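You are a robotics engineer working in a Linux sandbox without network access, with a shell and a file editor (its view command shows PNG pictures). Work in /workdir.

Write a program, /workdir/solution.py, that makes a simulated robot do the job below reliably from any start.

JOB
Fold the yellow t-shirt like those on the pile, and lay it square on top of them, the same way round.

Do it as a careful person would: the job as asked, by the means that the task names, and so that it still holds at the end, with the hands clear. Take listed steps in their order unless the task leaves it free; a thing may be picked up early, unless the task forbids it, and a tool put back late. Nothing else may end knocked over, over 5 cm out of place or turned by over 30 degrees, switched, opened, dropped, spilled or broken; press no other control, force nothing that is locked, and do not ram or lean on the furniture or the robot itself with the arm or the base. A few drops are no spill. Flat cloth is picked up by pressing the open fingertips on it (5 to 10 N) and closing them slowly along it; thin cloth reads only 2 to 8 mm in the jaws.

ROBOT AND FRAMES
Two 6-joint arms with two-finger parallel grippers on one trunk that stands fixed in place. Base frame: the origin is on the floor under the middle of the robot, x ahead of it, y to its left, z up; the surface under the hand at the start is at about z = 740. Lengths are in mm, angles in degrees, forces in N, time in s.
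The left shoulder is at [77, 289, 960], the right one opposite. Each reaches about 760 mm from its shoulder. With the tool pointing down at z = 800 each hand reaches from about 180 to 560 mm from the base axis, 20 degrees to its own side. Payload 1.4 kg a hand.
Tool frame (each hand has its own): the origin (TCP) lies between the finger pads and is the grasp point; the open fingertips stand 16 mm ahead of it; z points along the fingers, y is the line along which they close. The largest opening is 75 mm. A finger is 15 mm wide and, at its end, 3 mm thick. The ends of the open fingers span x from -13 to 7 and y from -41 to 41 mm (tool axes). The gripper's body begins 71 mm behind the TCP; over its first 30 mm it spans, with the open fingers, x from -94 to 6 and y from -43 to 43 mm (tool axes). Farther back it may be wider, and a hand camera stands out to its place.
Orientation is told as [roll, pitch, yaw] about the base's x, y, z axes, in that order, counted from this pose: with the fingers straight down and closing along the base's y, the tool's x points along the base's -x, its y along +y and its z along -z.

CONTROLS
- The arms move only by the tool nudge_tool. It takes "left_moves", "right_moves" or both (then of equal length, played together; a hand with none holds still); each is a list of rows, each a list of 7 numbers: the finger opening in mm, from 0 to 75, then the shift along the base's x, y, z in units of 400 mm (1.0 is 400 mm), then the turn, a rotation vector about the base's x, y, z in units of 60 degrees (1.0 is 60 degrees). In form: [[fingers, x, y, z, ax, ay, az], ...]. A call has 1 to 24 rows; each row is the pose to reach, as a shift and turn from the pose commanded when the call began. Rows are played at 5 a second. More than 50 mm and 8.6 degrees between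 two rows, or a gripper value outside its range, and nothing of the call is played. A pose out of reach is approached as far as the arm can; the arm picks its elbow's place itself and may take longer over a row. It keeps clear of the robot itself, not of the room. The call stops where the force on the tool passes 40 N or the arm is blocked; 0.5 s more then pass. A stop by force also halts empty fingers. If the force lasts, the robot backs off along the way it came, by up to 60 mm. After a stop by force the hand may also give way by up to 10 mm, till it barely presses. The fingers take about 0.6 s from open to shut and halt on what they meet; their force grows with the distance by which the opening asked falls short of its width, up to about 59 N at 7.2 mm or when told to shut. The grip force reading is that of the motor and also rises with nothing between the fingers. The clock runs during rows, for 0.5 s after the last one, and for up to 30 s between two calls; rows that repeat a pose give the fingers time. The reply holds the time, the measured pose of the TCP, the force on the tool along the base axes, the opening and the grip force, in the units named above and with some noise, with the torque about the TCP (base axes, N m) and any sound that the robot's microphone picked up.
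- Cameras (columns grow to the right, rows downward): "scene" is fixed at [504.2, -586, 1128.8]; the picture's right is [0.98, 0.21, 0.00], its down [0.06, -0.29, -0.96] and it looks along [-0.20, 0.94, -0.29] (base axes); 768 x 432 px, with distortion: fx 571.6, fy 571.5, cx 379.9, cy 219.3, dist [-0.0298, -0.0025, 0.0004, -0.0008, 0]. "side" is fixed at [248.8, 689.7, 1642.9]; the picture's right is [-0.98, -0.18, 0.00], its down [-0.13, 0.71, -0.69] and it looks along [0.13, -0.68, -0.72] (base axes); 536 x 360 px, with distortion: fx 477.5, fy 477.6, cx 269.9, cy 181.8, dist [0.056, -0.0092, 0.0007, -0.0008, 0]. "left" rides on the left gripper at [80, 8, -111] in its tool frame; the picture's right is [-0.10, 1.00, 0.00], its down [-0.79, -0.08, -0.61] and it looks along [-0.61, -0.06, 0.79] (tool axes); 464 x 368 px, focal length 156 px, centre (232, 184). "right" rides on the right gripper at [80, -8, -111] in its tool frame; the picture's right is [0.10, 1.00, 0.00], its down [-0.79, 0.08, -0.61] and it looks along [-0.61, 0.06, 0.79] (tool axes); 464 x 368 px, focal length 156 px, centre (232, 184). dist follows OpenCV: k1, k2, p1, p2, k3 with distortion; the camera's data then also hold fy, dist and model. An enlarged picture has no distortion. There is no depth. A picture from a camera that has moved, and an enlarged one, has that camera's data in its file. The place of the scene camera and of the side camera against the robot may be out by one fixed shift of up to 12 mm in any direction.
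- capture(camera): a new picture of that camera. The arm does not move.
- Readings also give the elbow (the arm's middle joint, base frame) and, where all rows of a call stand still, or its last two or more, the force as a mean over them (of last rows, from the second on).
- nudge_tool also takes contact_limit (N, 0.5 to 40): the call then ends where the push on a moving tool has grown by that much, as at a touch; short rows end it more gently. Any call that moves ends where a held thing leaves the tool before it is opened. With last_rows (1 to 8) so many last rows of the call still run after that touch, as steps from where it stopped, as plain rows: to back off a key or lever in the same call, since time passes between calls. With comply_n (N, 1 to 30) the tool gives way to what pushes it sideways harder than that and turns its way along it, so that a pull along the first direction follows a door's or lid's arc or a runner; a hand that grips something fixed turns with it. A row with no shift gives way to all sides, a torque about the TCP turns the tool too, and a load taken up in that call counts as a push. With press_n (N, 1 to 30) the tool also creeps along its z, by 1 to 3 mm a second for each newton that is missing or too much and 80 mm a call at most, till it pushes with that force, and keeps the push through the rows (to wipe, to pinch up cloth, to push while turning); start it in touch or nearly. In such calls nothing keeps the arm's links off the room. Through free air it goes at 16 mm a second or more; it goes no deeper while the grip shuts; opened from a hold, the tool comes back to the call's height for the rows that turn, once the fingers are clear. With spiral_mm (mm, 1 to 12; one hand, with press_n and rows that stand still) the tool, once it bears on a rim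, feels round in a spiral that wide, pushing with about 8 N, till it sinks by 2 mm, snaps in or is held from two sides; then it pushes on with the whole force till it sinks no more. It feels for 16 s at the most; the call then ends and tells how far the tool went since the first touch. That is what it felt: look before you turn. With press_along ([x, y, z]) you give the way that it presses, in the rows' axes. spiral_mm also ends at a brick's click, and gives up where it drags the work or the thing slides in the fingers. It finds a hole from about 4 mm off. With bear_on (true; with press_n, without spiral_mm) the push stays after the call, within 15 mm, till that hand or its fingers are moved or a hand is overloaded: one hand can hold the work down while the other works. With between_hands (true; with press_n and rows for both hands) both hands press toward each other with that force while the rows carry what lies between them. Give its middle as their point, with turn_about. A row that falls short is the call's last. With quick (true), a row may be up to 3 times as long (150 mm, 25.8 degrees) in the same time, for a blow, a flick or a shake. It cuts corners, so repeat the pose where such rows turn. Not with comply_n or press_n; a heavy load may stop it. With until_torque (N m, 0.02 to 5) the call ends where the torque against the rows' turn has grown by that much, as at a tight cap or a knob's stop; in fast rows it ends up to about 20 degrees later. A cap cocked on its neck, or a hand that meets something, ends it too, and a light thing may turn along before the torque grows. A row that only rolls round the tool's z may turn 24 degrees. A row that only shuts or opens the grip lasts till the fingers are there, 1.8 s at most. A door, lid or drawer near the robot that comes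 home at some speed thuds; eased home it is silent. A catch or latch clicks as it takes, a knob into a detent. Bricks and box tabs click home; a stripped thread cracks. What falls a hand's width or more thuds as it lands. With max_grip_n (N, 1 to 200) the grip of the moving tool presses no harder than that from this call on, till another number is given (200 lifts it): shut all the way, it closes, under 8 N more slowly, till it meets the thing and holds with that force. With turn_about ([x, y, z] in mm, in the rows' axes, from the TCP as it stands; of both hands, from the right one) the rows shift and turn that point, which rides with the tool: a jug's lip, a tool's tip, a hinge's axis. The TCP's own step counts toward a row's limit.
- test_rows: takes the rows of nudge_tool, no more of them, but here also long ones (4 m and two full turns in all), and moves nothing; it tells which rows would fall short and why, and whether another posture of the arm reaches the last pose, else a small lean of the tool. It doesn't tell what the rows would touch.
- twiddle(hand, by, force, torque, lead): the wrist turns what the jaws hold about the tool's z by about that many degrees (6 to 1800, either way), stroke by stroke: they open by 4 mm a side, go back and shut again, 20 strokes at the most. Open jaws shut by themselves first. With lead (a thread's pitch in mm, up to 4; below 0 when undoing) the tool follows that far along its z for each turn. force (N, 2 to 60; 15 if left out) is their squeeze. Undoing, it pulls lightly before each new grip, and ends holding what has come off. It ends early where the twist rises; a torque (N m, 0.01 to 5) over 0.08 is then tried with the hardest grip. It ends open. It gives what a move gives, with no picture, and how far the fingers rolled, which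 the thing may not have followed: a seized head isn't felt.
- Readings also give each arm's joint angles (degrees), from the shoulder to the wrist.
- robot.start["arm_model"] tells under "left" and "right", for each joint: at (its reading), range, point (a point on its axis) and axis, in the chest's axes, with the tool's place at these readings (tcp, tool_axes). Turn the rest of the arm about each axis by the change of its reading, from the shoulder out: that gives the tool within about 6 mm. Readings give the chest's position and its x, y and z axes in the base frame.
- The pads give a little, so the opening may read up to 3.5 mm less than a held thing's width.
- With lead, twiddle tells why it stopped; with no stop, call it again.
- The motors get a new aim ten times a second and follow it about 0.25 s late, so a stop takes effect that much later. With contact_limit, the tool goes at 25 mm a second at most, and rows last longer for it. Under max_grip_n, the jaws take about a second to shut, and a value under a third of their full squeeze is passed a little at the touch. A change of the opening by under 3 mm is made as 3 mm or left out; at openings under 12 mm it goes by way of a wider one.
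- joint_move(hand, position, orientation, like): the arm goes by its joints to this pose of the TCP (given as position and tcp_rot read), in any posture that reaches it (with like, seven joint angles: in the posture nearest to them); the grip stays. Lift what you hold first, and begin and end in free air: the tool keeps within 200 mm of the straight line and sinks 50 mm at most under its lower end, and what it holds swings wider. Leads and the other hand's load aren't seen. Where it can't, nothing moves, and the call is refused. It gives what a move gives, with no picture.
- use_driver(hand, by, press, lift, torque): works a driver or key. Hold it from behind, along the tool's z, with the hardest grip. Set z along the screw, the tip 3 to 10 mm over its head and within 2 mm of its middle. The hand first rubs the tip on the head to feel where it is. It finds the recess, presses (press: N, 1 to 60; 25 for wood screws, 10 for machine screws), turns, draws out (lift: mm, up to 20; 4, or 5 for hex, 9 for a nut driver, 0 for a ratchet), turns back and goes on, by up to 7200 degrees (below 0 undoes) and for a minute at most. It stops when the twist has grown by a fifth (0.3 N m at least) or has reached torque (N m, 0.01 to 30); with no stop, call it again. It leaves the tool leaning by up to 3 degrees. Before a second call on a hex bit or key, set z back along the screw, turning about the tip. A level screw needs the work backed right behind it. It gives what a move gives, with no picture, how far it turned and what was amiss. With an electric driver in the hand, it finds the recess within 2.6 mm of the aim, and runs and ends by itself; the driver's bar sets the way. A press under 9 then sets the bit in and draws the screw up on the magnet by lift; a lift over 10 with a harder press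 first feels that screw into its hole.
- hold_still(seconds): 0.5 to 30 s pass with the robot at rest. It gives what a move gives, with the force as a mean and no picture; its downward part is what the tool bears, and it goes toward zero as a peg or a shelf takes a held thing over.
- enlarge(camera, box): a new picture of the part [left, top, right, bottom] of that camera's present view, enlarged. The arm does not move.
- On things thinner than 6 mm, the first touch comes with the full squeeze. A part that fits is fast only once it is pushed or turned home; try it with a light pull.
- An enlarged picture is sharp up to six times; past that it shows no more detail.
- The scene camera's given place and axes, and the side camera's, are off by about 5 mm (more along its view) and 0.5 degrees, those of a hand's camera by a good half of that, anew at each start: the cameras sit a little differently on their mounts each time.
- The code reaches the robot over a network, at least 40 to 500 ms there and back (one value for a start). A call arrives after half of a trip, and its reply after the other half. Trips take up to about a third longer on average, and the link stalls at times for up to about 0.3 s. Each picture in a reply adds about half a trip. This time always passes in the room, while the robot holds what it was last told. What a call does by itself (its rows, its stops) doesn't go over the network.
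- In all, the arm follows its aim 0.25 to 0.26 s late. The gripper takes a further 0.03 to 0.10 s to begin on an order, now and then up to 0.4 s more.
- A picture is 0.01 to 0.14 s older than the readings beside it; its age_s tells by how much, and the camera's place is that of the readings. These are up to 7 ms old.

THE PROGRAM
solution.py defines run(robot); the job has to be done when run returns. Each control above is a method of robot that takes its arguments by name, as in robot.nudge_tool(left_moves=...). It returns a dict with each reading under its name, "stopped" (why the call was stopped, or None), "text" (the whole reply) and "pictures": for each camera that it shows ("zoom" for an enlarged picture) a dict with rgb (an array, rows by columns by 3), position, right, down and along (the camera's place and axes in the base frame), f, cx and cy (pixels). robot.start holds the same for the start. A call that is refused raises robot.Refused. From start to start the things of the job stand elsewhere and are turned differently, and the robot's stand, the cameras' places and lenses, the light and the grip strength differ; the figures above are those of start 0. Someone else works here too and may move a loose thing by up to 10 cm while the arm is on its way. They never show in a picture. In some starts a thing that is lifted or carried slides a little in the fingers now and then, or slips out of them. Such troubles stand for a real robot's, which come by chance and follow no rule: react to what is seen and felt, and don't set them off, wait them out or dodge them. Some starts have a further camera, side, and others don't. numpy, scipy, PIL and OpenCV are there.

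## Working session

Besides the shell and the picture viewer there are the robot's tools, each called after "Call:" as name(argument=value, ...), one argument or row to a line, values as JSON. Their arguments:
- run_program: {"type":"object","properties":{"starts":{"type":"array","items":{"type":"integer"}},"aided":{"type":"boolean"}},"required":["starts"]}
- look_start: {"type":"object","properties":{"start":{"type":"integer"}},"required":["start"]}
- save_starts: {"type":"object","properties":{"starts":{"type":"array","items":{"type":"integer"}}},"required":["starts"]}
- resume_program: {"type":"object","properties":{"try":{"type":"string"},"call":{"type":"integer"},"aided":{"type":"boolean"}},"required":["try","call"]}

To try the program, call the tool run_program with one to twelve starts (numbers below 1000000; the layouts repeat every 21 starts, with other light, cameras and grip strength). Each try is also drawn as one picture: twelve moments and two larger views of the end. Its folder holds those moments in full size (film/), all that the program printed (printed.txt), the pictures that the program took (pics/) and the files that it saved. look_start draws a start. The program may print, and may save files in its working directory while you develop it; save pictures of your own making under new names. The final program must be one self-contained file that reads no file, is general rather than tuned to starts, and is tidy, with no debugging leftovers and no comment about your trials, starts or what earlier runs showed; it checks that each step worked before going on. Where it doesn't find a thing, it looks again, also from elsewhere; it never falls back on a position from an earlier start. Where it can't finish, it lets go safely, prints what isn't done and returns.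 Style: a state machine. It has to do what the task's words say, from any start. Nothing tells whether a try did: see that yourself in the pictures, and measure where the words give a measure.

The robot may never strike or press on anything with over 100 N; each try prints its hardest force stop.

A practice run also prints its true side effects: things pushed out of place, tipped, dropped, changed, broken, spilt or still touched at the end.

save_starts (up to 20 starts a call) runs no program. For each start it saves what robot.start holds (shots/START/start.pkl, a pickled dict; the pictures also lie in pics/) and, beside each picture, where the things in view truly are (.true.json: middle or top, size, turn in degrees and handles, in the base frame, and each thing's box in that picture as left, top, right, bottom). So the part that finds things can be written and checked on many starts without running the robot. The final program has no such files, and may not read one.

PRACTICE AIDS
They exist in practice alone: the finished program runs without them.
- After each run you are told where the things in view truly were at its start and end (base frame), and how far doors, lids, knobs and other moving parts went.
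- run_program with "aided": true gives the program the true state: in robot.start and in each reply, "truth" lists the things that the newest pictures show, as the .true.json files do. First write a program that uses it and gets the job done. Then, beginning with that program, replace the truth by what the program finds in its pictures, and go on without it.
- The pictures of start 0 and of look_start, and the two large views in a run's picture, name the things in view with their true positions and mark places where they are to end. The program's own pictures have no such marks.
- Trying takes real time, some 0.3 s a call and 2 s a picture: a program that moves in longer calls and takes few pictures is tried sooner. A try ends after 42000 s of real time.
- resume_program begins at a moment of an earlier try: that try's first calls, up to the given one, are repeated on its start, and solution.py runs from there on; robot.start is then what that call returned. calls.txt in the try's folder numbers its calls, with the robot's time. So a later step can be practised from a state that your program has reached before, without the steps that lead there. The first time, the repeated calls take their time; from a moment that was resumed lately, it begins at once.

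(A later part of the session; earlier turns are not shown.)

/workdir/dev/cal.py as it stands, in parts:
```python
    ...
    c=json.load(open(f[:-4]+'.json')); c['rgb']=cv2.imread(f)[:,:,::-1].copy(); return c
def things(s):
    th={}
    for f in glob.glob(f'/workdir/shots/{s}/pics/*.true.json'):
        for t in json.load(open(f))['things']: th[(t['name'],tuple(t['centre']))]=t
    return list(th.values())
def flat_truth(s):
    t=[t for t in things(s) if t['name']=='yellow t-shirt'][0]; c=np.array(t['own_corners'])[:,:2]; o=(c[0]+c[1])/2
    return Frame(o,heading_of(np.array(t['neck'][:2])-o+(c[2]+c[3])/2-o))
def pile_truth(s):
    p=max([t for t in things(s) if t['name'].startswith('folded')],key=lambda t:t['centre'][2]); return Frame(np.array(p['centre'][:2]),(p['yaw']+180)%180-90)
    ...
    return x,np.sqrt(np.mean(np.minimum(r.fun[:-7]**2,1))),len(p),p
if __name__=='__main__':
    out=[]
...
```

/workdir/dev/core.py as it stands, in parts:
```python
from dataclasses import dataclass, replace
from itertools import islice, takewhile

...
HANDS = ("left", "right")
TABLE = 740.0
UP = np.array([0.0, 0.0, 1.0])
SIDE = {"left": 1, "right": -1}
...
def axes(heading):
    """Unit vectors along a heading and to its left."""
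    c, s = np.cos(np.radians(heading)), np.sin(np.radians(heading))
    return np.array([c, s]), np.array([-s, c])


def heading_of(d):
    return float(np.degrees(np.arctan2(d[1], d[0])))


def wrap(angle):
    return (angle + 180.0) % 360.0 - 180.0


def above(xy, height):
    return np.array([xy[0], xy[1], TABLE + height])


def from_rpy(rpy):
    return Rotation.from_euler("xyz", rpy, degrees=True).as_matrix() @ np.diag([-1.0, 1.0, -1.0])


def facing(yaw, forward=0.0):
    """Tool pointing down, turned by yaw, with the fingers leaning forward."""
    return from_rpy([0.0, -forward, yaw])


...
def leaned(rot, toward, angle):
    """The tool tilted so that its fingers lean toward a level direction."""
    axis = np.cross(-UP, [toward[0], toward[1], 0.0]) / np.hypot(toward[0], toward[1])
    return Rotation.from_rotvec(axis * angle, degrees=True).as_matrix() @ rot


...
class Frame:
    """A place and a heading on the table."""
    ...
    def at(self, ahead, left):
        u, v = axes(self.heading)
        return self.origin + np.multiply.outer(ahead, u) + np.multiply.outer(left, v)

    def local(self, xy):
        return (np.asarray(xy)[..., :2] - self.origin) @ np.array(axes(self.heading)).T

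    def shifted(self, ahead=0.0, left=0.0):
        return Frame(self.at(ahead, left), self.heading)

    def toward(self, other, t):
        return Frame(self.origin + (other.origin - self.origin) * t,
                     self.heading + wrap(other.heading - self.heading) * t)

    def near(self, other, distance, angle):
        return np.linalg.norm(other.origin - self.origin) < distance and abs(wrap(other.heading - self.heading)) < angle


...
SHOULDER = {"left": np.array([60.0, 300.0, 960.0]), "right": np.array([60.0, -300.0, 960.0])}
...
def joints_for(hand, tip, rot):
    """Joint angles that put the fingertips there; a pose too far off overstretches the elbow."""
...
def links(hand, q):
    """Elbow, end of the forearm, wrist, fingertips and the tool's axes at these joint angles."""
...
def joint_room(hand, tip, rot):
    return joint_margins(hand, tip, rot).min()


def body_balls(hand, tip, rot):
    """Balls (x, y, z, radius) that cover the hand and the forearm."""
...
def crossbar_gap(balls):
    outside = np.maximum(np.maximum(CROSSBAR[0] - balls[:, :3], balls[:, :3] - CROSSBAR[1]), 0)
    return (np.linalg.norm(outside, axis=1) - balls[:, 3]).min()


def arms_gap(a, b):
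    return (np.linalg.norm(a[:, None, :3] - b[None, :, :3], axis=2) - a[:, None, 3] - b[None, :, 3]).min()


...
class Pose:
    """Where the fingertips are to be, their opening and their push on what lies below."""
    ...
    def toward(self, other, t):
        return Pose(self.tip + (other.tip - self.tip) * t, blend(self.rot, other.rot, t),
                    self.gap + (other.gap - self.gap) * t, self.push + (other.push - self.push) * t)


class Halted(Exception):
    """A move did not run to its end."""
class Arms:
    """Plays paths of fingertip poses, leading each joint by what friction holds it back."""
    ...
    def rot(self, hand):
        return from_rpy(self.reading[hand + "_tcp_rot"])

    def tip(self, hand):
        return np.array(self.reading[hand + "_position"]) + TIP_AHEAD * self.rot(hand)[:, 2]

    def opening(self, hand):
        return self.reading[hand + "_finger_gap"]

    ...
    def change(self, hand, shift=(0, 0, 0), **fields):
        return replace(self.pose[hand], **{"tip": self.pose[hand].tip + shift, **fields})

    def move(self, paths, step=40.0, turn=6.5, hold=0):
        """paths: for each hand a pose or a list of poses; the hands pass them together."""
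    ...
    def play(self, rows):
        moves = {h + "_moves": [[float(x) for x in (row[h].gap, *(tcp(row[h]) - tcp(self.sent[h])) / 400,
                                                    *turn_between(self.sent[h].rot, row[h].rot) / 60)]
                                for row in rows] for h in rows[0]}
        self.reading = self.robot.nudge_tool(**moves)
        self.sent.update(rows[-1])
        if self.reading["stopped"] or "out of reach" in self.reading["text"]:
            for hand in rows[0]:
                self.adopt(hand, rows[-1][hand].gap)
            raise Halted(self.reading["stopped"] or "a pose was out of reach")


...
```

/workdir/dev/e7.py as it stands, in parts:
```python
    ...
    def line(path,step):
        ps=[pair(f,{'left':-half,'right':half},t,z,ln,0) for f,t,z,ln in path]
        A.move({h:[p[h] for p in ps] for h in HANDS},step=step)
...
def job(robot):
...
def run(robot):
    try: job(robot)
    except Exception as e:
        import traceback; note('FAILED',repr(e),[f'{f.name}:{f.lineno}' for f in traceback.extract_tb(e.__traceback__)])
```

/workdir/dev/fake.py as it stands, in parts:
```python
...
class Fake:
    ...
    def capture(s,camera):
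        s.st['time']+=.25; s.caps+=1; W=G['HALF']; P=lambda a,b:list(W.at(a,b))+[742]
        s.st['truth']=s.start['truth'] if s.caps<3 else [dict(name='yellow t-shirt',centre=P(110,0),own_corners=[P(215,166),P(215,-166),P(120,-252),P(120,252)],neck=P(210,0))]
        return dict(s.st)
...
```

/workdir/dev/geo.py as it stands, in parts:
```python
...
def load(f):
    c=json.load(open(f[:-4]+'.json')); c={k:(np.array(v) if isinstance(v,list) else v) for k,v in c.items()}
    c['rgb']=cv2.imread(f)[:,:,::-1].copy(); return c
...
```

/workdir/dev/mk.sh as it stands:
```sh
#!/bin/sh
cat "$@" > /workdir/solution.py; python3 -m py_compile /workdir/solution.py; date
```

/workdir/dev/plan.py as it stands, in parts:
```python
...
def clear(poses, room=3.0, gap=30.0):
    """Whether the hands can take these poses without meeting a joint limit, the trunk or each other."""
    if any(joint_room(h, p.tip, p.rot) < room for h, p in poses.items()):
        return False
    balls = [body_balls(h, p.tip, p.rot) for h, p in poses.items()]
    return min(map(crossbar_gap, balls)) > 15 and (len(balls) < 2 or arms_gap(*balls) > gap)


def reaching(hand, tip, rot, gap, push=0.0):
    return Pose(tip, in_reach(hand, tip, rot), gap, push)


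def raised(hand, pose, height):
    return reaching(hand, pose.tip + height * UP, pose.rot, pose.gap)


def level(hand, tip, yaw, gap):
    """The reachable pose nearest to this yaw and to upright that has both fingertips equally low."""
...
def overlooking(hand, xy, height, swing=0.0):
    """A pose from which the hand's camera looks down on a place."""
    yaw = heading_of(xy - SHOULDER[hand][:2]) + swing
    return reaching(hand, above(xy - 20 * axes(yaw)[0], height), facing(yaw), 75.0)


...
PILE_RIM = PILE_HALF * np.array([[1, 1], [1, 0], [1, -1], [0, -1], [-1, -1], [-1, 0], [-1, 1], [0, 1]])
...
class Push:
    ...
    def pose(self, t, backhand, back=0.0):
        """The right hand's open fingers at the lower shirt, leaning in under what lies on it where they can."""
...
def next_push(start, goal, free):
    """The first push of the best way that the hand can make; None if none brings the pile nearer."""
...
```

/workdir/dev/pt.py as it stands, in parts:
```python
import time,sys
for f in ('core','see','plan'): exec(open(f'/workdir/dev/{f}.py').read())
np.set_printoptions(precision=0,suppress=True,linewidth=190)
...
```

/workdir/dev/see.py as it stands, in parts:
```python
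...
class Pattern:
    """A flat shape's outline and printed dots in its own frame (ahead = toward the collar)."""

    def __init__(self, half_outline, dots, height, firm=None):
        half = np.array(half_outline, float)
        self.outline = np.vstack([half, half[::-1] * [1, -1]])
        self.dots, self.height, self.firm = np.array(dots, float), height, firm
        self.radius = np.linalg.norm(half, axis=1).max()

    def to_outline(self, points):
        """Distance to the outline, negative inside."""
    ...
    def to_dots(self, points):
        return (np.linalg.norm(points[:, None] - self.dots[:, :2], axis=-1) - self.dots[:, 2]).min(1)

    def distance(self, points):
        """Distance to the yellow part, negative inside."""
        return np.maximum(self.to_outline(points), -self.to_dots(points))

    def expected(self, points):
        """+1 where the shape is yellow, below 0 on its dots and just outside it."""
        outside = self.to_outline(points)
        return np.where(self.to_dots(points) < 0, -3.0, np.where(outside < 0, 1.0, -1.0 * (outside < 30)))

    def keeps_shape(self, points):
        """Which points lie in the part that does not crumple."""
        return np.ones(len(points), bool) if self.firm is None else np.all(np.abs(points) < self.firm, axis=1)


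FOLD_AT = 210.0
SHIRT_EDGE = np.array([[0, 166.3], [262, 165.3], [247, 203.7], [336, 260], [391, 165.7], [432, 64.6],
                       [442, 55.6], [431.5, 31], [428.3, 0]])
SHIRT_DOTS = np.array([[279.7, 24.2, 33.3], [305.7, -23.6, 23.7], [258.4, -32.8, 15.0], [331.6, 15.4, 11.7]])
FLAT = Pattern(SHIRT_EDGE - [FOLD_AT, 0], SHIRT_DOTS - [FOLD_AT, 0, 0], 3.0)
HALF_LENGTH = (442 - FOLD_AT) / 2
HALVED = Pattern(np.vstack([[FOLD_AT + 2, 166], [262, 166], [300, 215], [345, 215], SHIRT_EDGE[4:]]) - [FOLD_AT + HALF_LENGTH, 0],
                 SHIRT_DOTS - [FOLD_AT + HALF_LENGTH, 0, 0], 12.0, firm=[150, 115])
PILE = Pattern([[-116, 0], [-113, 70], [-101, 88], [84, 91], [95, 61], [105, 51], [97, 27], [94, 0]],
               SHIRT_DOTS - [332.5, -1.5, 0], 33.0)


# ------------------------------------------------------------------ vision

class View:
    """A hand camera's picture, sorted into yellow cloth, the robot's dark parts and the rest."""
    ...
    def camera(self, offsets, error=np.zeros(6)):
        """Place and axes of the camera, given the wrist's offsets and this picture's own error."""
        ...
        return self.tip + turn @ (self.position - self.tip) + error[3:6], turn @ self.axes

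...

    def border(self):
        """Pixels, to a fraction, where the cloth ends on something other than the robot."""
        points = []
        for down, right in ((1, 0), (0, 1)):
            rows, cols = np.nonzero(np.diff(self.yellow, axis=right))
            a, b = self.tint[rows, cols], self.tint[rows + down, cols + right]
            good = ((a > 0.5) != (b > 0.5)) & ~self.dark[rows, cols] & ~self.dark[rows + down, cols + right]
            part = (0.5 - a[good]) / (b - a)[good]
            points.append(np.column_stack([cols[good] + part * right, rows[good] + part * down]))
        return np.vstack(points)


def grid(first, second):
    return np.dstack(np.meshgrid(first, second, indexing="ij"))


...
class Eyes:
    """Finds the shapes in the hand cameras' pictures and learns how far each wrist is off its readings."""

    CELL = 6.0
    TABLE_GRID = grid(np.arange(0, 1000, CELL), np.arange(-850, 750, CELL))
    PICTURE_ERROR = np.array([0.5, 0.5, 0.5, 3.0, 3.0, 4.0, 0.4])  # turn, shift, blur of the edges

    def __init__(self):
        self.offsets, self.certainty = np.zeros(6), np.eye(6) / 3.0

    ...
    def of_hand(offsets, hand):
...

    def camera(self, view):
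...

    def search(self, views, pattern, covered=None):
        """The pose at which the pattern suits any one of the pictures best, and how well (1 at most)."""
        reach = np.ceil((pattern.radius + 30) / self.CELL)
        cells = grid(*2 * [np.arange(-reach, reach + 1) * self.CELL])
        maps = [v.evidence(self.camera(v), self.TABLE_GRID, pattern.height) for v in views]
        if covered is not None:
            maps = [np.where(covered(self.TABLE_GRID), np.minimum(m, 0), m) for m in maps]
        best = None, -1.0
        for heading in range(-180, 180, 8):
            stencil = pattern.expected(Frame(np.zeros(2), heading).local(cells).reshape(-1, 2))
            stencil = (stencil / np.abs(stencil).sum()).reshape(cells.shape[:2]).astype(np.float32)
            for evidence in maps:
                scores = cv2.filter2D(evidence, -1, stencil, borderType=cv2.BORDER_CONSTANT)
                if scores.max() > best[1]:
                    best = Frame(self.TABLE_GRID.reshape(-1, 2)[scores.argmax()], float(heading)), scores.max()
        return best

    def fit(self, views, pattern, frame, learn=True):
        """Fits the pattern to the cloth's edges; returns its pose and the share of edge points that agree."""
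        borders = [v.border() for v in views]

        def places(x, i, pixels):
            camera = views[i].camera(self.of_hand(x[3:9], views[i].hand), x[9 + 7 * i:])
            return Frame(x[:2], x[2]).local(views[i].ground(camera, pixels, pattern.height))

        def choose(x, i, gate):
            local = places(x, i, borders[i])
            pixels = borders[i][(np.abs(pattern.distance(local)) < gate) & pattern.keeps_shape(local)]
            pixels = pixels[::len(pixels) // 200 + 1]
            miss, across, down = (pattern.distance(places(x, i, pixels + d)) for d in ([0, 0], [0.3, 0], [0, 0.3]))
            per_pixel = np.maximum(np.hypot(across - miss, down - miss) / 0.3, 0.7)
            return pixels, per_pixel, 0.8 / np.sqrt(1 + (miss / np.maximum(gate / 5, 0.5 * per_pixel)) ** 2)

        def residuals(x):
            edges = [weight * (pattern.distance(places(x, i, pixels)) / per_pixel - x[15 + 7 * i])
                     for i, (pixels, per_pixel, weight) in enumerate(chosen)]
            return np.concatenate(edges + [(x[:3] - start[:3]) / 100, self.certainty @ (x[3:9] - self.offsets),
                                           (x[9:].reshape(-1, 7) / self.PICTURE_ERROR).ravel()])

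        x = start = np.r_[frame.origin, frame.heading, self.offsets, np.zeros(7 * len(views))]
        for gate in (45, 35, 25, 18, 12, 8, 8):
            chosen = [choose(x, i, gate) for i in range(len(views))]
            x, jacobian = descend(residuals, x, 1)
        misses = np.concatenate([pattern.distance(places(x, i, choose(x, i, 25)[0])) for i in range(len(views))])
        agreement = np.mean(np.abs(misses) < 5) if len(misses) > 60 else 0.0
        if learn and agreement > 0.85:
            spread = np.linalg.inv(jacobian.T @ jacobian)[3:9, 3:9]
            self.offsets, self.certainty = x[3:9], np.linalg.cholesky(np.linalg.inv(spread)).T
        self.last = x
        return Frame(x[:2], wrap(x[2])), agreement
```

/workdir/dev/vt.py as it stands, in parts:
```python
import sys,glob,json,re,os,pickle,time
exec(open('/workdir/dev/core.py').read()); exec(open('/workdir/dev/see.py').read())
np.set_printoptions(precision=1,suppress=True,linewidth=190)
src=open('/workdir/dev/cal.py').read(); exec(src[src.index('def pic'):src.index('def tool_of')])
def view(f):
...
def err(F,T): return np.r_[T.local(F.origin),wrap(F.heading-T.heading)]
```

```bash
cd /workdir; cat >> dev/plan.py <<'E'


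# ------------------------------------------------------------------ folding

HALVING_PLACE = Frame(np.array([398.0, 276.0]), -50.0)   # where the fold line is laid, collar ahead
FOLDING_PLACE = Frame(np.array([420.0, -190.0]), -67.0)  # where both hands reach all of the pile
PILE_TOP = 42.0
HALVING_GRIP = 150.0
BROOM = 40.0
SIDE_GRIP = -92.0
TURN_AT = 100.0, 175.0
END_AT = -73.0


def astride(line, spread, height, lean):
    """Both hands on the fold line of the open shirt, closed, leaning toward its collar."""
    rot = leaned(facing(line.heading + 90), axes(line.heading)[0], lean)
    return {h: reaching(h, above(line.at(0, SIDE[h] * spread), height), rot, 0.0) for h in HANDS}


def face_to_face(line, spread, height, lean, gap=0.0):
    """Both hands along a line, the left one behind, with their wrists as far apart as they need to be."""
    for apart in range(12, 40, 2):
        rots = {"left": facing(line.heading, apart), "right": facing(line.heading + 180, apart)}
        poses = {h: reaching(h, above(line.at(-SIDE[h] * spread, 0), height),
                             leaned(rots[h], axes(line.heading)[1], lean), gap) for h in HANDS}
        if clear(poses, gap=34):
            break
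    return poses


def route(hand, start, goal, height):
    """Up to the height, across by the joints and down to the goal."""
    ends = [raised(hand, p, max(TABLE + height - p.tip[2], 0)) for p in (start, goal)]
    first, last = (joints_for(hand, p.tip, p.rot) for p in ends)
    return [Pose(*links(hand, first + (last - first) * t)[3:], start.gap + (goal.gap - start.gap) * t)
            for t in np.linspace(0, 1, 7)] + [goal]


def by_hand(stations):
    return {h: [station[h] for station in stations] for h in stations[0]}
E
cat > dev/job.py <<'E'


# ----------------------------------------------------------------- the job

class Unfinished(Exception):
    """The job cannot go on."""


class Job:
    """Each state does one step, checks it and returns the next state."""

    PARKED = {h: Pose(above([330, SIDE[h] * 330], 240), facing(0), 75.0) for h in HANDS}

    def __init__(self, robot):
        self.robot, self.arms, self.eyes = robot, Arms(robot), Eyes()
        self.shirt = self.halved = self.pile = self.home = None
        self.attempts = Counter()

    def attempt(self, step, most):
        self.attempts[step] += 1
        if self.attempts[step] > most:
            raise Unfinished(f"could not {step}")

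    # ---- seeing

    def view(self, hand, reply):
        return View(hand, reply["pictures"][hand], self.arms.tip(hand), self.arms.rot(hand))

    def look(self, *hands):
        return [self.view(hand, self.robot.capture(camera=hand)) for hand in hands]

    def locate(self, pattern, views, guess=None, covered=None):
        """The pattern's pose in these pictures, or None."""
        for start in ([guess] if guess else []) + [None]:
            frame = start or self.eyes.search(views, pattern, covered)[0]
            for _ in range(2):
                frame, agreement = self.eyes.fit(views, pattern, frame)
                if agreement > pattern.enough:
                    self.arms.offsets = {h: self.eyes.of_hand(self.eyes.offsets, h) for h in HANDS}
                    return frame
        return None

    def find(self, pattern, hand, guess, covered=None):
        """Looks down on the thing, and from other places if it is not where it was expected."""
        for shift, height, swing in (([0, 0], 220, 0), ([0, 0], 290, 30), ([-60, -90], 290, 0), ([-60, 90], 290, 0)):
            self.travel({hand: overlooking(hand, guess.origin + shift, height, swing)})
            frame = self.locate(pattern, self.look(hand), guess, covered)
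            if frame:
                return frame
        raise Unfinished(f"could not find the {pattern.name}")

    def under_halved(self, places):
        return HALVED.to_outline(self.halved.local(places).reshape(-1, 2)).reshape(places.shape[:-1]) < 15

    # ---- moving

    def travel(self, goals, height=130.0):
        """Takes the hands to their goals through free air, one after the other if they would meet."""
        for lift in (0, 60, 120):
            routes = {h: route(h, self.arms.pose[h], goal, height + lift) for h, goal in goals.items()}
            for order in [[list(goals)]] + [[[h] for h in hands] for hands in permutations(goals)]:
                poses, free = dict(self.arms.pose), True
                for hands in order:
                    for k in range(8):
                        poses.update({h: routes[h][k] for h in hands})
                        free = free and clear(poses, room=-5, gap=15)
                if free:
                    for hands in order:
                        self.arms.move({h: routes[h] for h in hands}, step=45, turn=7.5, hold=1)
                    return
        raise Unfinished("found no free way for the hands")

    def press(self, goals, push):
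        """From just above them, sets the fingertips on the goals and leans on them."""
        self.arms.move({h: replace(p, tip=p.tip + 16 * UP) for h, p in goals.items()}, step=20, hold=1)
        miss = {h: (self.arms.pose[h].tip - self.arms.tip(h)) * [0.8, 0.8, 0] for h in goals}
        self.arms.move({h: [replace(p, tip=p.tip + miss[h] + height * UP, push=push * part)
                            for height, part in ((8, 0), (0, 0), (0, 0.5), (0, 1))] for h, p in goals.items()}, hold=1)

    def pinch(self, goals, least):
        """Gathers the cloth between the fingers; a hand that gets too little tries again."""
        for push, wider in ((7, 0), (9, 10), (10, 18)):
            self.press({h: replace(p, gap=p.gap + wider) for h, p in goals.items()}, push)
            self.arms.move({h: self.arms.change(h, gap=0) for h in goals})
            self.arms.move({h: self.arms.change(h, push=0) for h in goals}, hold=1)
            goals = {h: p for h, p in goals.items() if self.arms.opening(h) < least}
            if not goals:
                return True
            self.let_go(goals, 30)
        return False

    def let_go(self, hands, gap):
        self.arms.move({h: self.arms.change(h, gap=gap) for h in hands})
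        back = {h: self.arms.change(h, 5 * UP - 25 * self.arms.pose[h].rot[:, 2], push=0) for h in hands}
        self.arms.move({h: [back[h], raised(h, back[h], 35)] for h in hands}, step=25)

    def spread(self):
        return np.linalg.norm(self.arms.tip("left") - self.arms.tip("right")) / 2 + 4

    def bring_pile(self, goal, distance, angle, free, locate):
        """Pushes the pile, looking after each push, till it is that near the goal."""
        for _ in range(6):
            push = None if self.pile.near(goal, distance, angle) else next_push(self.pile, goal, free)
            if push is None:
                return
            path = push.path(free, 8)
            self.travel({"right": raised("right", path[0], 75)})
            self.arms.move({"right": path[0]}, step=25, hold=1)
            self.arms.move({"right": path[1:-1]}, step=22, turn=6, hold=1)
            self.arms.move({"right": [path[-1], raised("right", path[-1], 85)]}, step=30)
            self.pile = locate(push.frame(1))

    def find_pile(self, guess):
        return self.find(PILE, "right", guess, self.under_halved)

    def on_table(self, places):
        return places[:, 0].min() > min(185, self.home.at(*PILE_RIM.T)[:, 0].min() - 15)

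    # ---- states

    def survey(self):
        self.attempt("find the shirt and the pile", 4)
        count = self.attempts["find the shirt and the pile"]
        views = [self.view(h, self.robot.start) for h in HANDS] if count == 1 else []
        ahead, left = [(380, 40), (330, -60), (420, 120), (380, 0)][count - 1]
        self.travel({h: reaching(h, above([ahead, left + SIDE[h] * 120], 290), facing(0, 12), 75.0) for h in HANDS})
        views += self.look(*HANDS)
        self.shirt = self.locate(FLAT, views)
        if self.shirt is None:
            return self.survey
        self.pile, score = self.eyes.search(views, PILE, lambda places: (
            FLAT.to_outline(self.shirt.local(places).reshape(-1, 2)) < 10).reshape(places.shape[:2]))
        return self.grip_shirt if score > 0.45 else self.survey

    def grip_shirt(self):
        self.attempt("pick up the shirt", 5)

        def grips():
            return {h: level(h, above(self.shirt.at(0, SIDE[h] * HALVING_GRIP), 2), self.shirt.heading + 90, 40.0)
                    for h in HANDS}

        expected = self.shirt
        self.travel({h: raised(h, p, 55) for h, p in grips().items()})
        self.shirt = self.locate(FLAT, self.look(*HANDS), expected)
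        if self.shirt is None:
            return self.survey
        if not self.shirt.near(expected, 20, 5):
            return self.grip_shirt
        if not self.pinch(grips(), 2.0):
            self.let_go(HANDS, 30)
            return self.grip_shirt
        return self.halve

    def halve(self):
        spread, start, end = self.spread(), self.shirt, HALVING_PLACE
        top = end.shifted(240 + BROOM)
        self.arms.move(by_hand([astride(start, spread, height, 0) for height in (40, 130, 245)]), step=25)
        self.arms.move(by_hand([astride(start.toward(top, t), spread, 248, 15 * t) for t in (0.25, 0.5, 0.75, 1)]), step=22)
        self.arms.move(by_hand([astride(end.shifted(ahead), spread, height, lean) for ahead, height, lean in (
            (200 + BROOM, 205, 22), (110 + BROOM / 2, 110, 25), (30, 35, 22), (0, 12, 20))]), step=18)
        self.let_go(HANDS, 26)
        self.halved = end.shifted(HALF_LENGTH - 8)
        return self.fetch_pile

    def fetch_pile(self):
        self.travel({"left": self.PARKED["left"], "right": overlooking("right", self.pile.origin, 220)})
        self.pile = self.home = self.find_pile(self.pile)
        most = np.degrees(np.linalg.norm(self.pile.origin - FOLDING_PLACE.origin) / 170)
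        turn = np.clip(wrap(FOLDING_PLACE.heading - self.pile.heading), -most, most)
        goal = Frame(FOLDING_PLACE.origin, self.pile.heading + turn)
        yaw = np.mean([heading_of(f.origin - SHOULDER["right"][:2]) for f in (self.pile, goal)]) - turn / 2
        path = [level("right", above(self.pile.toward(goal, t).origin, PILE_TOP), yaw + turn * t, 75.0)
                for t in np.linspace(0, 1, 7)]
        self.travel({"right": raised("right", path[0], 45)})
        self.press({"right": path[0]}, 6)
        self.arms.move({"right": [replace(p, push=6) for p in path[1:]]}, step=18, turn=4, hold=1)
        self.arms.move({"right": [path[-1], raised("right", path[-1], 50)]}, step=25)
        self.pile = self.find_pile(goal)
        self.bring_pile(FOLDING_PLACE, 25, 10, lambda p: self.on_table(p) and not self.under_halved(p).any(), self.find_pile)
        return self.grip_halved

    def grip_halved(self):
        self.attempt("pick up the halved shirt", 5)
        self.halved = self.find(HALVED, "left", self.halved)
        self.grip_line = self.halved.shifted(-15, SIDE_GRIP)
        grips = face_to_face(self.grip_line, 82, 4, 0, 56.0)
        self.travel({h: raised(h, p, 50) for h, p in grips.items()})
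        self.look(*HANDS)
        if not self.pinch(grips, 3.0):
            self.let_go(HANDS, 30)
            return self.grip_halved
        return self.fold_onto_pile

    def fold_onto_pile(self):
        spread, (turn, low) = self.spread(), TURN_AT
        start, pile = self.grip_line, self.pile.shifted(-15)
        first = pile.shifted(0, turn - (365 - low) - 10)

        def lay(stations, step):
            self.arms.move(by_hand([face_to_face(line, spread, *rest) for line, *rest in stations]), step=step)

        lay([(start.shifted(0, left), *rest) for left, *rest in ((12, 40, 0), (37, 130, 5), (47, 230, 12), (52, 365, 25))], 28)
        lay([(start.shifted(0, 52).toward(first, t), height, 25)
             for t, height in ((0.15, 412), (0.5, 415), (0.8, 412), (1, 365 + PILE_TOP))], 25)
        lay([(first.toward(pile.shifted(0, turn), t), PILE_TOP + 365 + (low - 365) * t, 25 - 3 * t) for t in (0.5, 1)], 22)
        self.look(*HANDS)
        lay([(pile.shifted(0, turn + (END_AT - turn) * t), PILE_TOP + low + (12 - low) * t + bow, lean)
             for t, bow, lean in ((0.15, 12, 18), (0.5, 12, 15), (0.8, 2, 15), (1, 0, 15))], 16)
        self.look(*HANDS)
        self.let_go(HANDS, 24)
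        return self.return_pile

    def find_stack(self, guess):
        return self.find(STACK, "right", guess)

    def return_pile(self):
        self.travel({"left": self.PARKED["left"], "right": overlooking("right", self.pile.origin, 220)})
        self.look("right")
        self.bring_pile(self.home, 20, 10, self.on_table, self.find_stack)
        return None
E
python3 - <<'E'
s=open('/workdir/dev/core.py').read()
s=s.replace('from dataclasses import dataclass, replace\nfrom itertools import islice, takewhile','from collections import Counter\nfrom dataclasses import dataclass, replace\nfrom itertools import islice, permutations, takewhile')
s=s.replace('''raise Halted(self.reading["stopped"] or "a pose was out of reach")''','''raise Halted(self.reading["stopped"] or "a pose was out of reach")''')
open('/workdir/dev/core.py','w').write(s)
s=open('/workdir/dev/see.py').read()
s=s.replace('''    def __init__(self, half_outline, dots, height, firm=None):
        half''','''    def __init__(self, name, half_outline, dots, height, enough, firm=None):
        self.name, self.enough = name, enough
        half''')
a=s.index('FLAT = Pattern'); b=s.index('\n\n\n# ----',a)
s=s[:a]+'''HALF_LENGTH = (442 - FOLD_AT) / 2
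HALVED_EDGE = np.vstack([[FOLD_AT + 6, 166], [262, 166], [300, 215], [345, 215], SHIRT_EDGE[4:]])
PILE_EDGE = [[-116, 0], [-113, 70], [-101, 88], [84, 91], [95, 61], [105, 51], [97, 27], [94, 0]]
FLAT = Pattern("shirt", SHIRT_EDGE - [FOLD_AT, 0], SHIRT_DOTS - [FOLD_AT, 0, 0], 3.0, 0.88)
HALVED = Pattern("halved shirt", HALVED_EDGE - [FOLD_AT + HALF_LENGTH, 0], SHIRT_DOTS - [FOLD_AT + HALF_LENGTH, 0, 0],
                 12.0, 0.6, firm=[150, 115])
PILE = Pattern("pile", PILE_EDGE, SHIRT_DOTS - [332.5, -1.5, 0], 33.0, 0.8)
STACK = Pattern("pile", PILE_EDGE, SHIRT_DOTS - [329, 0, 0], 60.0, 0.4)'''+s[b:]
s=s.replace('def fit(self, views, pattern, frame, learn=True):','def fit(self, views, pattern, frame):').replace('if learn and agreement > 0.85:','if pattern is FLAT and agreement > pattern.enough:')
open('/workdir/dev/see.py','w').write(s)
E
cat > dev/vt3.py <<'E'
exec(open('/workdir/dev/vt.py').read())
for s in (0,1,2,3,5,7,9,11,15,20):
    E=Eyes(); d=f'runs/011_start{s}/'
    V=[view(f) for f in sorted(glob.glob(d+'pics/00[0-3]_[lr]*.png'))]
    F,sc=E.search(V,FLAT); G,ag=E.fit(V,FLAT,F)
    if ag<.88: G,ag=E.fit(V,FLAT,G)
    l=[l for l in open(d+'log.txt') if l.startswith('half')][0]; t=eval(l[5:]); nk=np.array(t['neck'][:2])
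    H=Frame(np.array([495.,135]),-50); fs=sorted(glob.glob(d+'pics/0[23]?_[lr]*.png')); out=[]
    for grp in ([fs[0]],fs[-2:]):
        v=[view(f) for f in grp]; Q,ag=E.fit(v,HALVED,H); Q,a2=E.fit(v,HALVED,Q)
        out+=[os.path.basename(grp[0])[:5],err(Q,H),'%.2f %.2f'%(ag,a2),'neck',Q.local(nk)-[434.6-FOLD_AT-HALF_LENGTH,0]]
    print(s,*out)
for s,f in ((7,'065'),(7,'075')):
    E=Eyes(); v=[view(f'runs/011_start{s}/pics/{f}_right.png')]; P,sc=E.search(v,STACK); Q,ag=E.fit(v,STACK,P); print(P,sc,Q,ag)
E
python3 dev/vt3.py
```

```text
0 023_l [-27.9  -4.9  -0.4] 0.39 0.90 neck [3.4 9.5] 036_l [-78.  -15.2   0.6] 0.70 0.51 neck [53.7 17.3]
1 023_l [-11.8 -16.1  -2.9] 0.95 0.95 neck [-7.7  6.3] 036_l [-18.8 -18.6  -4.2] 0.62 0.76 neck [-1.  11.5]
2 023_l [-13.3   5.6   3.2] 0.97 0.97 neck [-2.4 -0.6] 036_l [-12.4   2.3   2.8] 0.93 0.94 neck [-3.2  3.5]
3 023_l [-12.8  17.5   2.5] 0.37 0.44 neck [-57.2 100.5] 038_l [-12.2  -1.8 -32.5] 0.58 0.53 neck [-135.1  127.8]
5 023_l [-12.3   6.9   5.6] 0.61 0.61 neck [-4.4 -8.3] 038_l [-0.1 -3.7 -1.5] 0.56 0.67 neck [-16.6  14.8]
7 023_l [-21.3  -1.4  -1.7] 0.87 0.94 neck [-6.5  4.5] 036_l [-44.9 -11.    7.8] 0.73 0.64 neck [17.5 -6.2]
9 023_l [-17.5 -17.   -0.9] 0.98 0.86 neck [5.8 5.2] 037_l [-13.1 -10.    1.4] 0.79 0.83 neck [ 1.4 -6.2]
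11 023_l [-2.5  7.9  4.6] 0.98 0.97 neck [-7.9 11. ] 036_l [-8.3  7.9  3.9] 0.88 0.87 neck [-2.2 11.7]
15 023_l [-17.8   6.8   8.5] 0.29 0.33 neck [-19.7 -18.8] 036_l [-63.8   3.3   9.2] 0.48 0.46 neck [ 26.1 -23.7]
20 023_l [-19.6   9.4   0.1] 0.99 0.97 neck [ 6.  -0.6] 038_l [-18.8   8.9   1.9] 0.81 0.77 neck [ 5.2 -3.8]
Frame(origin=array([ 384., -202.]), heading=-60.0) 0.66458756 Frame(origin=array([ 366.4, -196.3]), heading=np.float64(-63.10826121420686)) 0.7277486910994765
Frame(origin=array([ 402., -316.]), heading=-28.0) 0.58115447 Frame(origin=array([ 423.5, -338. ]), heading=np.float64(-35.93147305282233)) 0.6736842105263158
```

```bash
cd /workdir; python3 - <<'E'
s=open('/workdir/dev/see.py').read()
a=s.index('    def border(self):'); b=s.index('def grid(')
s=s[:a]+'''    def border(self):
        """Pixels, to a fraction, where the cloth ends on something other than the robot, and the way out of it."""
        points, slopes = [], [ndimage.gaussian_filter(self.tint, 1.0, order) for order in ((0, 1), (1, 0))]
        for down, right in ((1, 0), (0, 1)):
            rows, cols = np.nonzero(np.diff(self.yellow, axis=right))
            a, b = self.tint[rows, cols], self.tint[rows + down, cols + right]
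            good = ((a > 0.5) != (b > 0.5)) & ~self.dark[rows, cols] & ~self.dark[rows + down, cols + right]
            rows, cols, part = rows[good], cols[good], (0.5 - a[good]) / (b - a)[good]
            points.append(np.column_stack([cols + part * right, rows + part * down] + [-s[rows, cols] for s in slopes]))
        return np.hsplit(np.vstack(points), 2)


'''+s[b:]
a=s.index('    def search(self'); b=s.index('    def fit(')
s=s[:a]+'''    def search(self, views, pattern, guess=None, covered=None):
        """The pose at which the pattern suits any one of the pictures best, and how well (1 at most)."""
        reach = np.ceil((pattern.radius + 30) / self.CELL)
        cells = grid(*2 * [np.arange(-reach, reach + 1) * self.CELL])
        maps = [v.evidence(self.camera(v), self.TABLE_GRID, pattern.height) for v in views]
        if covered is not None:
            maps = [np.where(covered(self.TABLE_GRID), np.minimum(m, 0), m) for m in maps]
        best = None, -1.0
        for heading in np.arange(-180, 180, 8) if guess is None else guess.heading + np.arange(-48, 49, 4):
            stencil = pattern.expected(Frame(np.zeros(2), heading).local(cells).reshape(-1, 2))
            stencil = (stencil / np.abs(stencil).sum()).reshape(cells.shape[:2]).astype(np.float32)
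            for evidence in maps:
                scores = cv2.filter2D(evidence, -1, stencil, borderType=cv2.BORDER_CONSTANT)
                if scores.max() > best[1]:
                    best = Frame(self.TABLE_GRID.reshape(-1, 2)[scores.argmax()], float(heading)), scores.max()
        return best

'''+s[b:]
a=s.index('        def choose('); b=s.index('        def residuals(x):')
s=s[:a]+'''        def choose(x, i, gate):
            pixels, outward = borders[i]
            local = places(x, i, pixels)
            close = np.flatnonzero((np.abs(pattern.distance(local)) < gate) & pattern.keeps_shape(local))
            close = close[::len(close) // 250 + 1]
            miss, *beside = (pattern.distance(places(x, i, pixels[close] + d)) for d in ([0, 0], [0.3, 0], [0, 0.3]))
            rise = (np.array(beside) - miss).T / 0.3
            per_pixel = np.maximum(np.linalg.norm(rise, axis=1), 0.7)
            alike = (rise * outward[close]).sum(1) > 0.6 * per_pixel * np.linalg.norm(outward[close], axis=1)
            weight = 0.8 * alike / np.sqrt(1 + (miss / np.maximum(gate / 5, 0.5 * per_pixel)) ** 2)
            return pixels[close], per_pixel, weight

'''+s[b:]
s=s.replace('for gate in (45, 35, 25, 18, 12, 8, 8):','for gate in (40, 35, 30, 25, 18, 12, 8, 8):')
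s=s.replace('''        return np.where(self.to_dots(points) < 0, -3.0, np.where(outside < 0, 1.0, -1.0 * (outside < 30)))''','''        dots = self.to_dots(points)
        return np.where(dots < 0, -4.0, np.where(outside < 0, 1.0 + 2 * (dots < 12), -1.0 * (outside < 30)))''')
open('/workdir/dev/see.py','w').write(s)
E
cat > dev/vt3.py <<'E'
exec(open('/workdir/dev/vt.py').read())
for s in (0,1,2,3,5,7,9,11,15,20):
    E=Eyes(); d=f'runs/011_start{s}/'
    V=[view(f) for f in sorted(glob.glob(d+'pics/00[0-3]_[lr]*.png'))]
    F,sc=E.search(V,FLAT); G,ag=E.fit(V,FLAT,F); out=[err(G,flat_truth(s).shifted(FOLD_AT)),'%.2f %.2f'%(sc,ag)]
    v=[view(sorted(glob.glob(d+'pics/02?_right.png'))[0])]; TP=pile_truth(s); P,sp=E.search(v,PILE,TP); Q,ag=E.fit(v,PILE,P); out+=['| pile',err(Q,TP),'%.2f %.2f'%(sp,ag)]
    l=[l for l in open(d+'log.txt') if l.startswith('half')][0]; t=eval(l[5:]); nk=np.array(t['neck'][:2])
    H=Frame(np.array([495.,135]),-50); fs=sorted(glob.glob(d+'pics/0[23]?_[lr]*.png'))
    for grp in ([fs[0]],fs[-2:]):
        v=[view(f) for f in grp]; Q,sc=E.search(v,HALVED,H); Q,a2=E.fit(v,HALVED,Q)
        out+=['|',err(Q,H),'%.2f %.2f'%(sc,a2),Q.local(nk)-[434.6-FOLD_AT-HALF_LENGTH,0]]
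    print(s,*out)
for s,f in ((7,'065'),(7,'075')):
    E=Eyes(); v=[view(f'runs/011_start{s}/pics/{f}_right.png')]; P,sc=E.search(v,STACK); Q,ag=E.fit(v,STACK,P); print(P,sc,Q,ag)
E
python3 dev/vt3.py; python3 -c "
import cv2,numpy as np
r=lambda s,f:cv2.imread(f'runs/011_start{s}/pics/{f}.png')
cv2.imwrite('dev/t.png',np.hstack([r(7,'023_left'),r(7,'036_left'),r(7,'037_right')]))"
```

```text
0 [ 0.  -0.1  0.9] 0.81 1.00 | pile [0.5 4.9 0.9] 0.89 0.95 | [-28.9  -4.7   0.8] 0.79 0.89 [4.6 6.9] | [-24.4  -2.    0.7] 0.79 0.89 [-0.   4.4]
1 [-3.6 -3.7  0.5] 0.82 0.99 | pile [ 1.6 -3.3  0.9] 0.90 1.00 | [-10.2 -16.9  -2.9] 0.84 0.95 [-9.3  7. ] | [-17.1 -18.3  -3.8] 0.84 0.78 [-2.6 10.4]
2 [-2.7  2.6 -0.3] 0.88 1.00 | pile [-1.1 -0.7  0.3] 0.88 1.00 | [-13.2   6.2   3.1] 0.83 0.97 [-2.6 -1. ] | [-12.3   2.8   2.9] 0.83 0.91 [-3.3  2.9]
3 [-3.9  7.2  1. ] 0.90 1.00 | pile [-1.2  1.4  1.1] 0.89 1.00 | [ 17.1 110.2  46.5] 0.44 0.46 [-89.6  -5.7] | [ -9.3 227.5  -9.4] 0.42 0.41 [-48.2 -98.8]
5 [-1.6  7.9 -0.5] 0.80 1.00 | pile [ 5.8  5.  -0.7] 0.88 0.96 | [-11.6   6.6   4.9] 0.78 0.53 [-5.  -6.7] | [1.  0.9 1.2] 0.57 0.73 [-17.3   6. ]
7 [ 0.2 -1.7  0.1] 0.77 1.00 | pile [-4.3  1.7 -0.1] 0.92 1.00 | [-22.9  -0.7  -1.6] 0.77 0.95 [-4.8  3.6] | [-16.6  -0.6   1.9] 0.63 0.84 [-11.1  -2.6]
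9 [-4.2 -3.   1. ] 0.82 1.00 | pile [-1.2  1.3  1. ] 0.86 0.96 | [-19.2 -16.2  -0.7] 0.81 0.89 [7.5 4.1] | [-11.4 -11.4   0.2] 0.65 0.84 [-0.2 -2.6]
11 [-2.4  0.8  0.1] 0.84 1.00 | pile [1.5 1.1 0.4] 0.89 0.97 | [-2.4  8.8  4.2] 0.80 0.99 [-8.2 10.9] | [-7.8  7.8  4. ] 0.80 0.88 [-2.7 11.7]
15 [-1.  -2.  -0.8] 0.82 1.00 | pile [-0.   4.2 -1.1] 0.86 0.96 | [-30.8   0.1  -4.2] 0.74 0.81 [-5.2  8.8] | [-23.5  -2.   -2.4] 0.74 0.84 [-12.3   7.3]
20 [-1.8  4.  -0.5] 0.77 1.00 | pile [-3.3  1.1 -0.2] 0.89 1.00 | [-18.4  10.4   0. ] 0.80 0.97 [ 4.8 -1.5] | [-20.3   8.4   2. ] 0.62 0.82 [ 6.7 -3.4]
Frame(origin=array([ 378., -202.]), heading=-68.0) 0.678651 Frame(origin=array([ 369.7, -192.6]), heading=np.float64(-63.11992266859957)) 0.8010471204188482
Frame(origin=array([ 402., -322.]), heading=-36.0) 0.6034226 Frame(origin=array([ 422.2, -337.5]), heading=np.float64(-36.349514548411435)) 0.8170212765957446
```

View /workdir/dev/t.png

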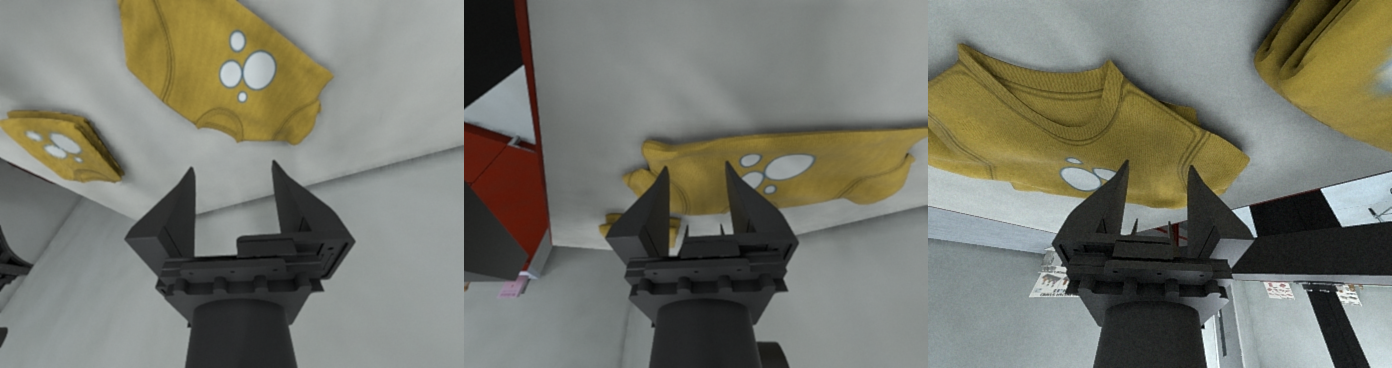

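```bash
cd /workdir; python3 - <<'E'
exec(open('/workdir/dev/vt.py').read())
for s in range(21):
    f=flat_truth(s).shifted(221); print(s,f.origin.round(),round(f.heading),end=' | ')
s=open('/workdir/dev/job.py').read()
a=s.index('    def locate('); b=s.index('    def find(')
s=s[:a]+'''    def locate(self, pattern, views, guess=None, covered=None):
        """The pattern's pose in these pictures, or None."""
        frame, score = self.eyes.search(views, pattern, guess, covered)
        if score < 0.5:
            return None
        frame, agreement = self.eyes.fit(views, pattern, frame)
        self.arms.offsets = {h: self.eyes.of_hand(self.eyes.offsets, h) for h in HANDS}
        return frame if agreement > pattern.enough else None

'''+s[b:]
s=s.replace('self.eyes.search(views, PILE, lambda places','self.eyes.search(views, PILE, None, lambda places')
open('/workdir/dev/job.py','w').write(s)
s=open('/workdir/dev/see.py').read()
s=s.replace('12.0, 0.6, firm','12.0, 0.5, firm').replace('60.0, 0.4)','60.0, 0.5)')
open('/workdir/dev/see.py','w').write(s)
E
cat > dev/dbg.py <<'E'
import time,pickle,traceback
np.set_printoptions(precision=0,suppress=True,linewidth=170)
T0=[time.time()]
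def note(*a):
    with open('log.txt','a') as f: print(*a,file=f)
KEYS=[310.6,267.6,353.3,353.8,291.6,305.4,281.7,300.6,281.4,358.3,268.5,330.0,358.6,267.2,314.2,269.9,333.3,308.1,310.8,257.3,262.4]
def layout(robot): return int(np.argmin(np.abs(np.array(KEYS)-robot.start['left_position'][0])))
def fs(F): return 'None' if F is None else '(%.0f %.0f %.0f)'%(*F.origin,F.heading)
def rel(F,T): return '(%.0f %.0f %.0f)'%(*T.local(F.origin),wrap(F.heading-T.heading))
class Spy:
    def __init__(s,robot): s.r=robot; s.start=robot.start; s.Refused=robot.Refused; s.truth=robot.start.get('truth',[]); s.n=0; s.pics=0
    def __getattr__(s,k):
        def call(**kw):
            r=getattr(s.r,k)(**kw); s.n+=1
            if k=='capture' and 'truth' in r: s.truth=r['truth']
            if k=='nudge_tool' and (r['stopped'] or 'out of reach' in r['text']): note('STOP',s.n,r['stopped'],r['text'][:330].replace('\n',' | '))
            return r
        return call
class Debug(Job):
    def log(s,tag,hands=HANDS):
        A=s.arms; t=time.time(); L=A.reading
        note(f'- {tag} #{s.robot.n} t={L["time"]} w{t-T0[0]:.0f}',*[f"| {h[0]} {A.tip(h)} e{A.tip(h)-A.pose[h].tip} F{np.array(L.get(h+'_mean force',L[h+'_ft_force']))} g{A.opening(h)}" for h in hands]); T0[0]=t
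    def slabs(s,F):
        ts=sorted([t for t in s.robot.truth if t['name'].startswith('folded')],key=lambda t:t['centre'][2])
        return [Frame(np.array(t['centre'][:2]),F.heading+wrap(2*((t['yaw']+180)%180-90-F.heading))/2) for t in ts]
    def cloth(s):
        ts=[t for t in s.robot.truth if t['name']=='yellow t-shirt']; return ts[-1] if ts else None
    def locate(s,pattern,views,guess=None,covered=None):
        fit,search=s.eyes.fit,s.eyes.search; got=[]
        s.eyes.fit=lambda *a:(got.append(fit(*a)),got[-1])[1]; s.eyes.search=lambda *a:(got.append(search(*a)),got[-1])[1]
        F=Job.locate(s,pattern,views,guess,covered); s.eyes.fit,s.eyes.search=fit,search
        out=[f'see {pattern.name} #{s.robot.n}',fs(F),' '.join('%.2f'%g[1] for g in got)]
        if F and guess: out+=['moved',rel(F,guess)]
        t=s.cloth()
        if F and pattern in (PILE,STACK): out+=['true',*[rel(T,F) for T in s.slabs(F)]]
        if F and t and pattern is not PILE: out+=['corners',F.local(np.array(t['own_corners'])).ravel(),'neck',F.local(t['neck']),'top',t['top_z']]
        if pattern is FLAT: out+=[np.array2string(s.eyes.offsets,precision=1)]
        note(*out); return F
    def press(s,goals,push): Job.press(s,goals,push); s.log('pressed',goals)
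    def let_go(s,hands,gap): s.log('opening',hands); Job.let_go(s,hands,gap)
    def pinch(s,goals,least): r=Job.pinch(s,goals,least); s.log('pinched',goals); return r
    def go(s,state):
        try:
            while state: note('==',state.__name__); state=state()
        except Exception as e: note('FAILED',repr(e),[f'{f.name}:{f.lineno}' for f in traceback.extract_tb(e.__traceback__)])
_next_push=next_push
def next_push(a,b,free):
    t=time.time(); p=_next_push(a,b,free); note('push',p and f'{p.direction:.0f}/{p.chord:.0f}/{p.turn:.0f}','%.1fs'%(time.time()-t)); return p
E
cat > dev/e8.py <<'E'
class Dry(Debug):
    def pinch(s,goals,least): return True
    def halve(s): s.halved=Frame(np.array([500.,500]),0); return s.fetch_pile
    def under_halved(s,p): return FLAT.to_outline(s.shirt.local(p).reshape(-1,2)).reshape(p.shape[:-1])<(-25 if p.ndim==2 else 10)
    def grip_halved(s):
        s.grip_line=HALVING_PLACE.shifted(90,-92); s.travel(face_to_face(s.grip_line,82,50,0)); return s.fold_onto_pile
    def find_stack(s,guess): return s.find_pile(guess)
    def return_pile(s):
        Job.return_pile(s); note('END',rel(s.pile,s.home)); s.log('end')
def run(robot):
    J=Dry(Spy(robot)); J.go(J.survey)
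E
dev/mk.sh dev/core.py dev/see.py dev/plan.py dev/job.py dev/dbg.py dev/e8.py
cat > dev/fake.py <<'E'
"""dry run of the job: kinematic fake robot with perfect vision"""
import sys,pickle,json,glob,os,numpy as np
for f in ('core','see','plan','job'): exec(open(f'/workdir/dev/{f}.py').read())
src=open('/workdir/dev/cal.py').read(); exec(src[src.index('def things'):src.index('CAM=')])
H=HANDS; SEEN=set(); Rot=Rotation
class Fake:
    class Refused(Exception): pass
    def __init__(s,i):
        s.start=pickle.load(open(f'/workdir/shots/{i}/start.pkl','rb')); s.i=i; s.st=dict(s.start); s.worst=np.full(4,999.)
        s.p={h:np.array(s.st[h+'_position']) for h in H}; s.R={h:from_rpy(s.st[h+'_tcp_rot']) for h in H}
    def nudge_tool(s,left_moves=None,right_moves=None,**kw):
        M={h:m for h,m in (('left',left_moves),('right',right_moves)) if m}
        p0=dict(s.p); R0=dict(s.R); worst=np.full(4,999.)
        for k in range(len(next(iter(M.values())))):
            for h,m in M.items():
                r=m[k]; p=p0[h]+400*np.array(r[1:4]); R=Rot.from_rotvec(60*np.array(r[4:]),degrees=True).as_matrix()@R0[h]
                assert np.linalg.norm(p-s.p[h])<=50 and np.degrees(Rot.from_matrix(R@s.R[h].T).magnitude())<=8.6 and 0<=r[0]<=75
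                s.p[h]=p; s.R[h]=R; s.st[h+'_finger_gap']=max(r[0],4)
            T={h:s.p[h]+16*s.R[h][:,2] for h in H}; B={h:body_balls(h,T[h],s.R[h]) for h in H}
            worst=np.minimum(worst,[joint_room(h,T[h],s.R[h]) for h in H]+[min(crossbar_gap(B[h]) for h in B),arms_gap(B['left'],B['right'])])
            s.st['time']+=.2
        s.st['time']+=.75; s.worst=np.minimum(s.worst,worst)
        if min(worst[:2])<-5 or worst[2]<10 or worst[3]<22:
            import traceback; k=' '.join(f.name+':'+str(f.lineno) for f in traceback.extract_stack()[2:-3][:3])
            if k not in SEEN: SEEN.add(k); print('\n!!!',s.i,worst.round(),*[s.p[h].round() for h in H],k)
        for h in s.p:
            s.st[h+'_position']=list(s.p[h]); s.st[h+'_tcp_rot']=list(np.round(Rot.from_matrix(s.R[h]@np.diag([-1,1,-1.])).as_euler('xyz',degrees=True),1))
        return dict(s.st)
class Blind(Job):
    def look(s,*h): return []
    def view(s,*a): return None
    def locate(s,pattern,views,guess=None,covered=None): return flat_truth(s.robot.i).shifted(FOLD_AT) if pattern is FLAT else guess
if __name__=='__main__':
    for i in sys.argv[1:]:
        f=Fake(int(i)); J=Blind(f); J.eyes.search=lambda *a:(pile_truth(f.i),1); st=J.survey
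        try:
            while st: st=st()
        except Exception as e:
            import traceback; print('\nFAILED',i,repr(e),[f'{f.name}:{f.lineno}' for f in traceback.extract_tb(e.__traceback__)])
        print(i,round(f.st['time']),f.worst.round(),end='; ')
E
python3 dev/fake.py $(seq 0 20)
```

```text
0 [459.  71.] 3 | 1 [428. -24.] 10 | 2 [499.  72.] -14 | 3 [536.  49.] 1 | 4 [491. 125.] -9 | 5 [481.  47.] -6 | 6 [469. 128.] 0 | 7 [462.  78.] 1 | 8 [491. 144.] 7 | 9 [462.  24.] 13 | 10 [424. -87.] 6 | 11 [497. 156.] 22 | 12 [475. 158.] -7 | 13 [531. -59.] 3 | 14 [485. -11.] -1 | 15 [505. -31.] 6 | 16 [461. 114.] 10 | 17 [509.  58.] 16 | 18 [473.  -5.] -2 | 19 [453.  16.] 12 | 20 [453.  -6.] 19 | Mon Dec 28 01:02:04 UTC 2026

!!! 0 [  5.   5. -22.  95.] [504. 382. 752.] [267. 175. 750.] 

!!! 0 [ 42.   9. -22. 134.] [504. 382. 752.] [267. 175. 750.] let_go:91

!!! 0 [ 35.   8.  -9. 118.] [509. 391. 844.] [261. 172. 836.] let_go:93
0 151 [  4.   3. -22.  34.]; 1 122 [  4.   3. -22.  34.]; 2 146 [  4.   3. -22.  34.]; 
!!! 3 [  7.  32.  10. 510.] [321. 328. 999.] [ 292. -277.  759.] bring_pile:106

!!! 3 [  7.  13.   9. 515.] [321. 328. 999.] [ 353. -270.  760.] bring_pile:107
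3 155 [  4.   2. -22.  34.]; 4 151 [  4.   2. -22.  34.]; 5 115 [  4.   2. -22.  34.]; 6 145 [  4.   2. -22.  34.]; 7 116 [  4.   2. -22.  34.]; 8 145 [  6.   3. -22.  34.]; 9 161 [  4.   3. -22.  34.]; 10 123 [  4.   4. -22.  34.]; 11 131 [  4.   3. -22.  34.]; 12 110 [  4.   3. -22.  34.]; 13 119 [  4.   4. -22.  34.]; 14 124 [  4.   4. -22.  34.]; 15 134 [  4.   3. -22.  34.]; 16 115 [  4.   4. -22.  34.]; 17 114 [  4.   3. -22.  34.]; 18 121 [  4.   3. -22.  34.]; 19 121 [  4.   3. -22.  34.]; 20 122 [  4.   3. -22.  34.]; 
```

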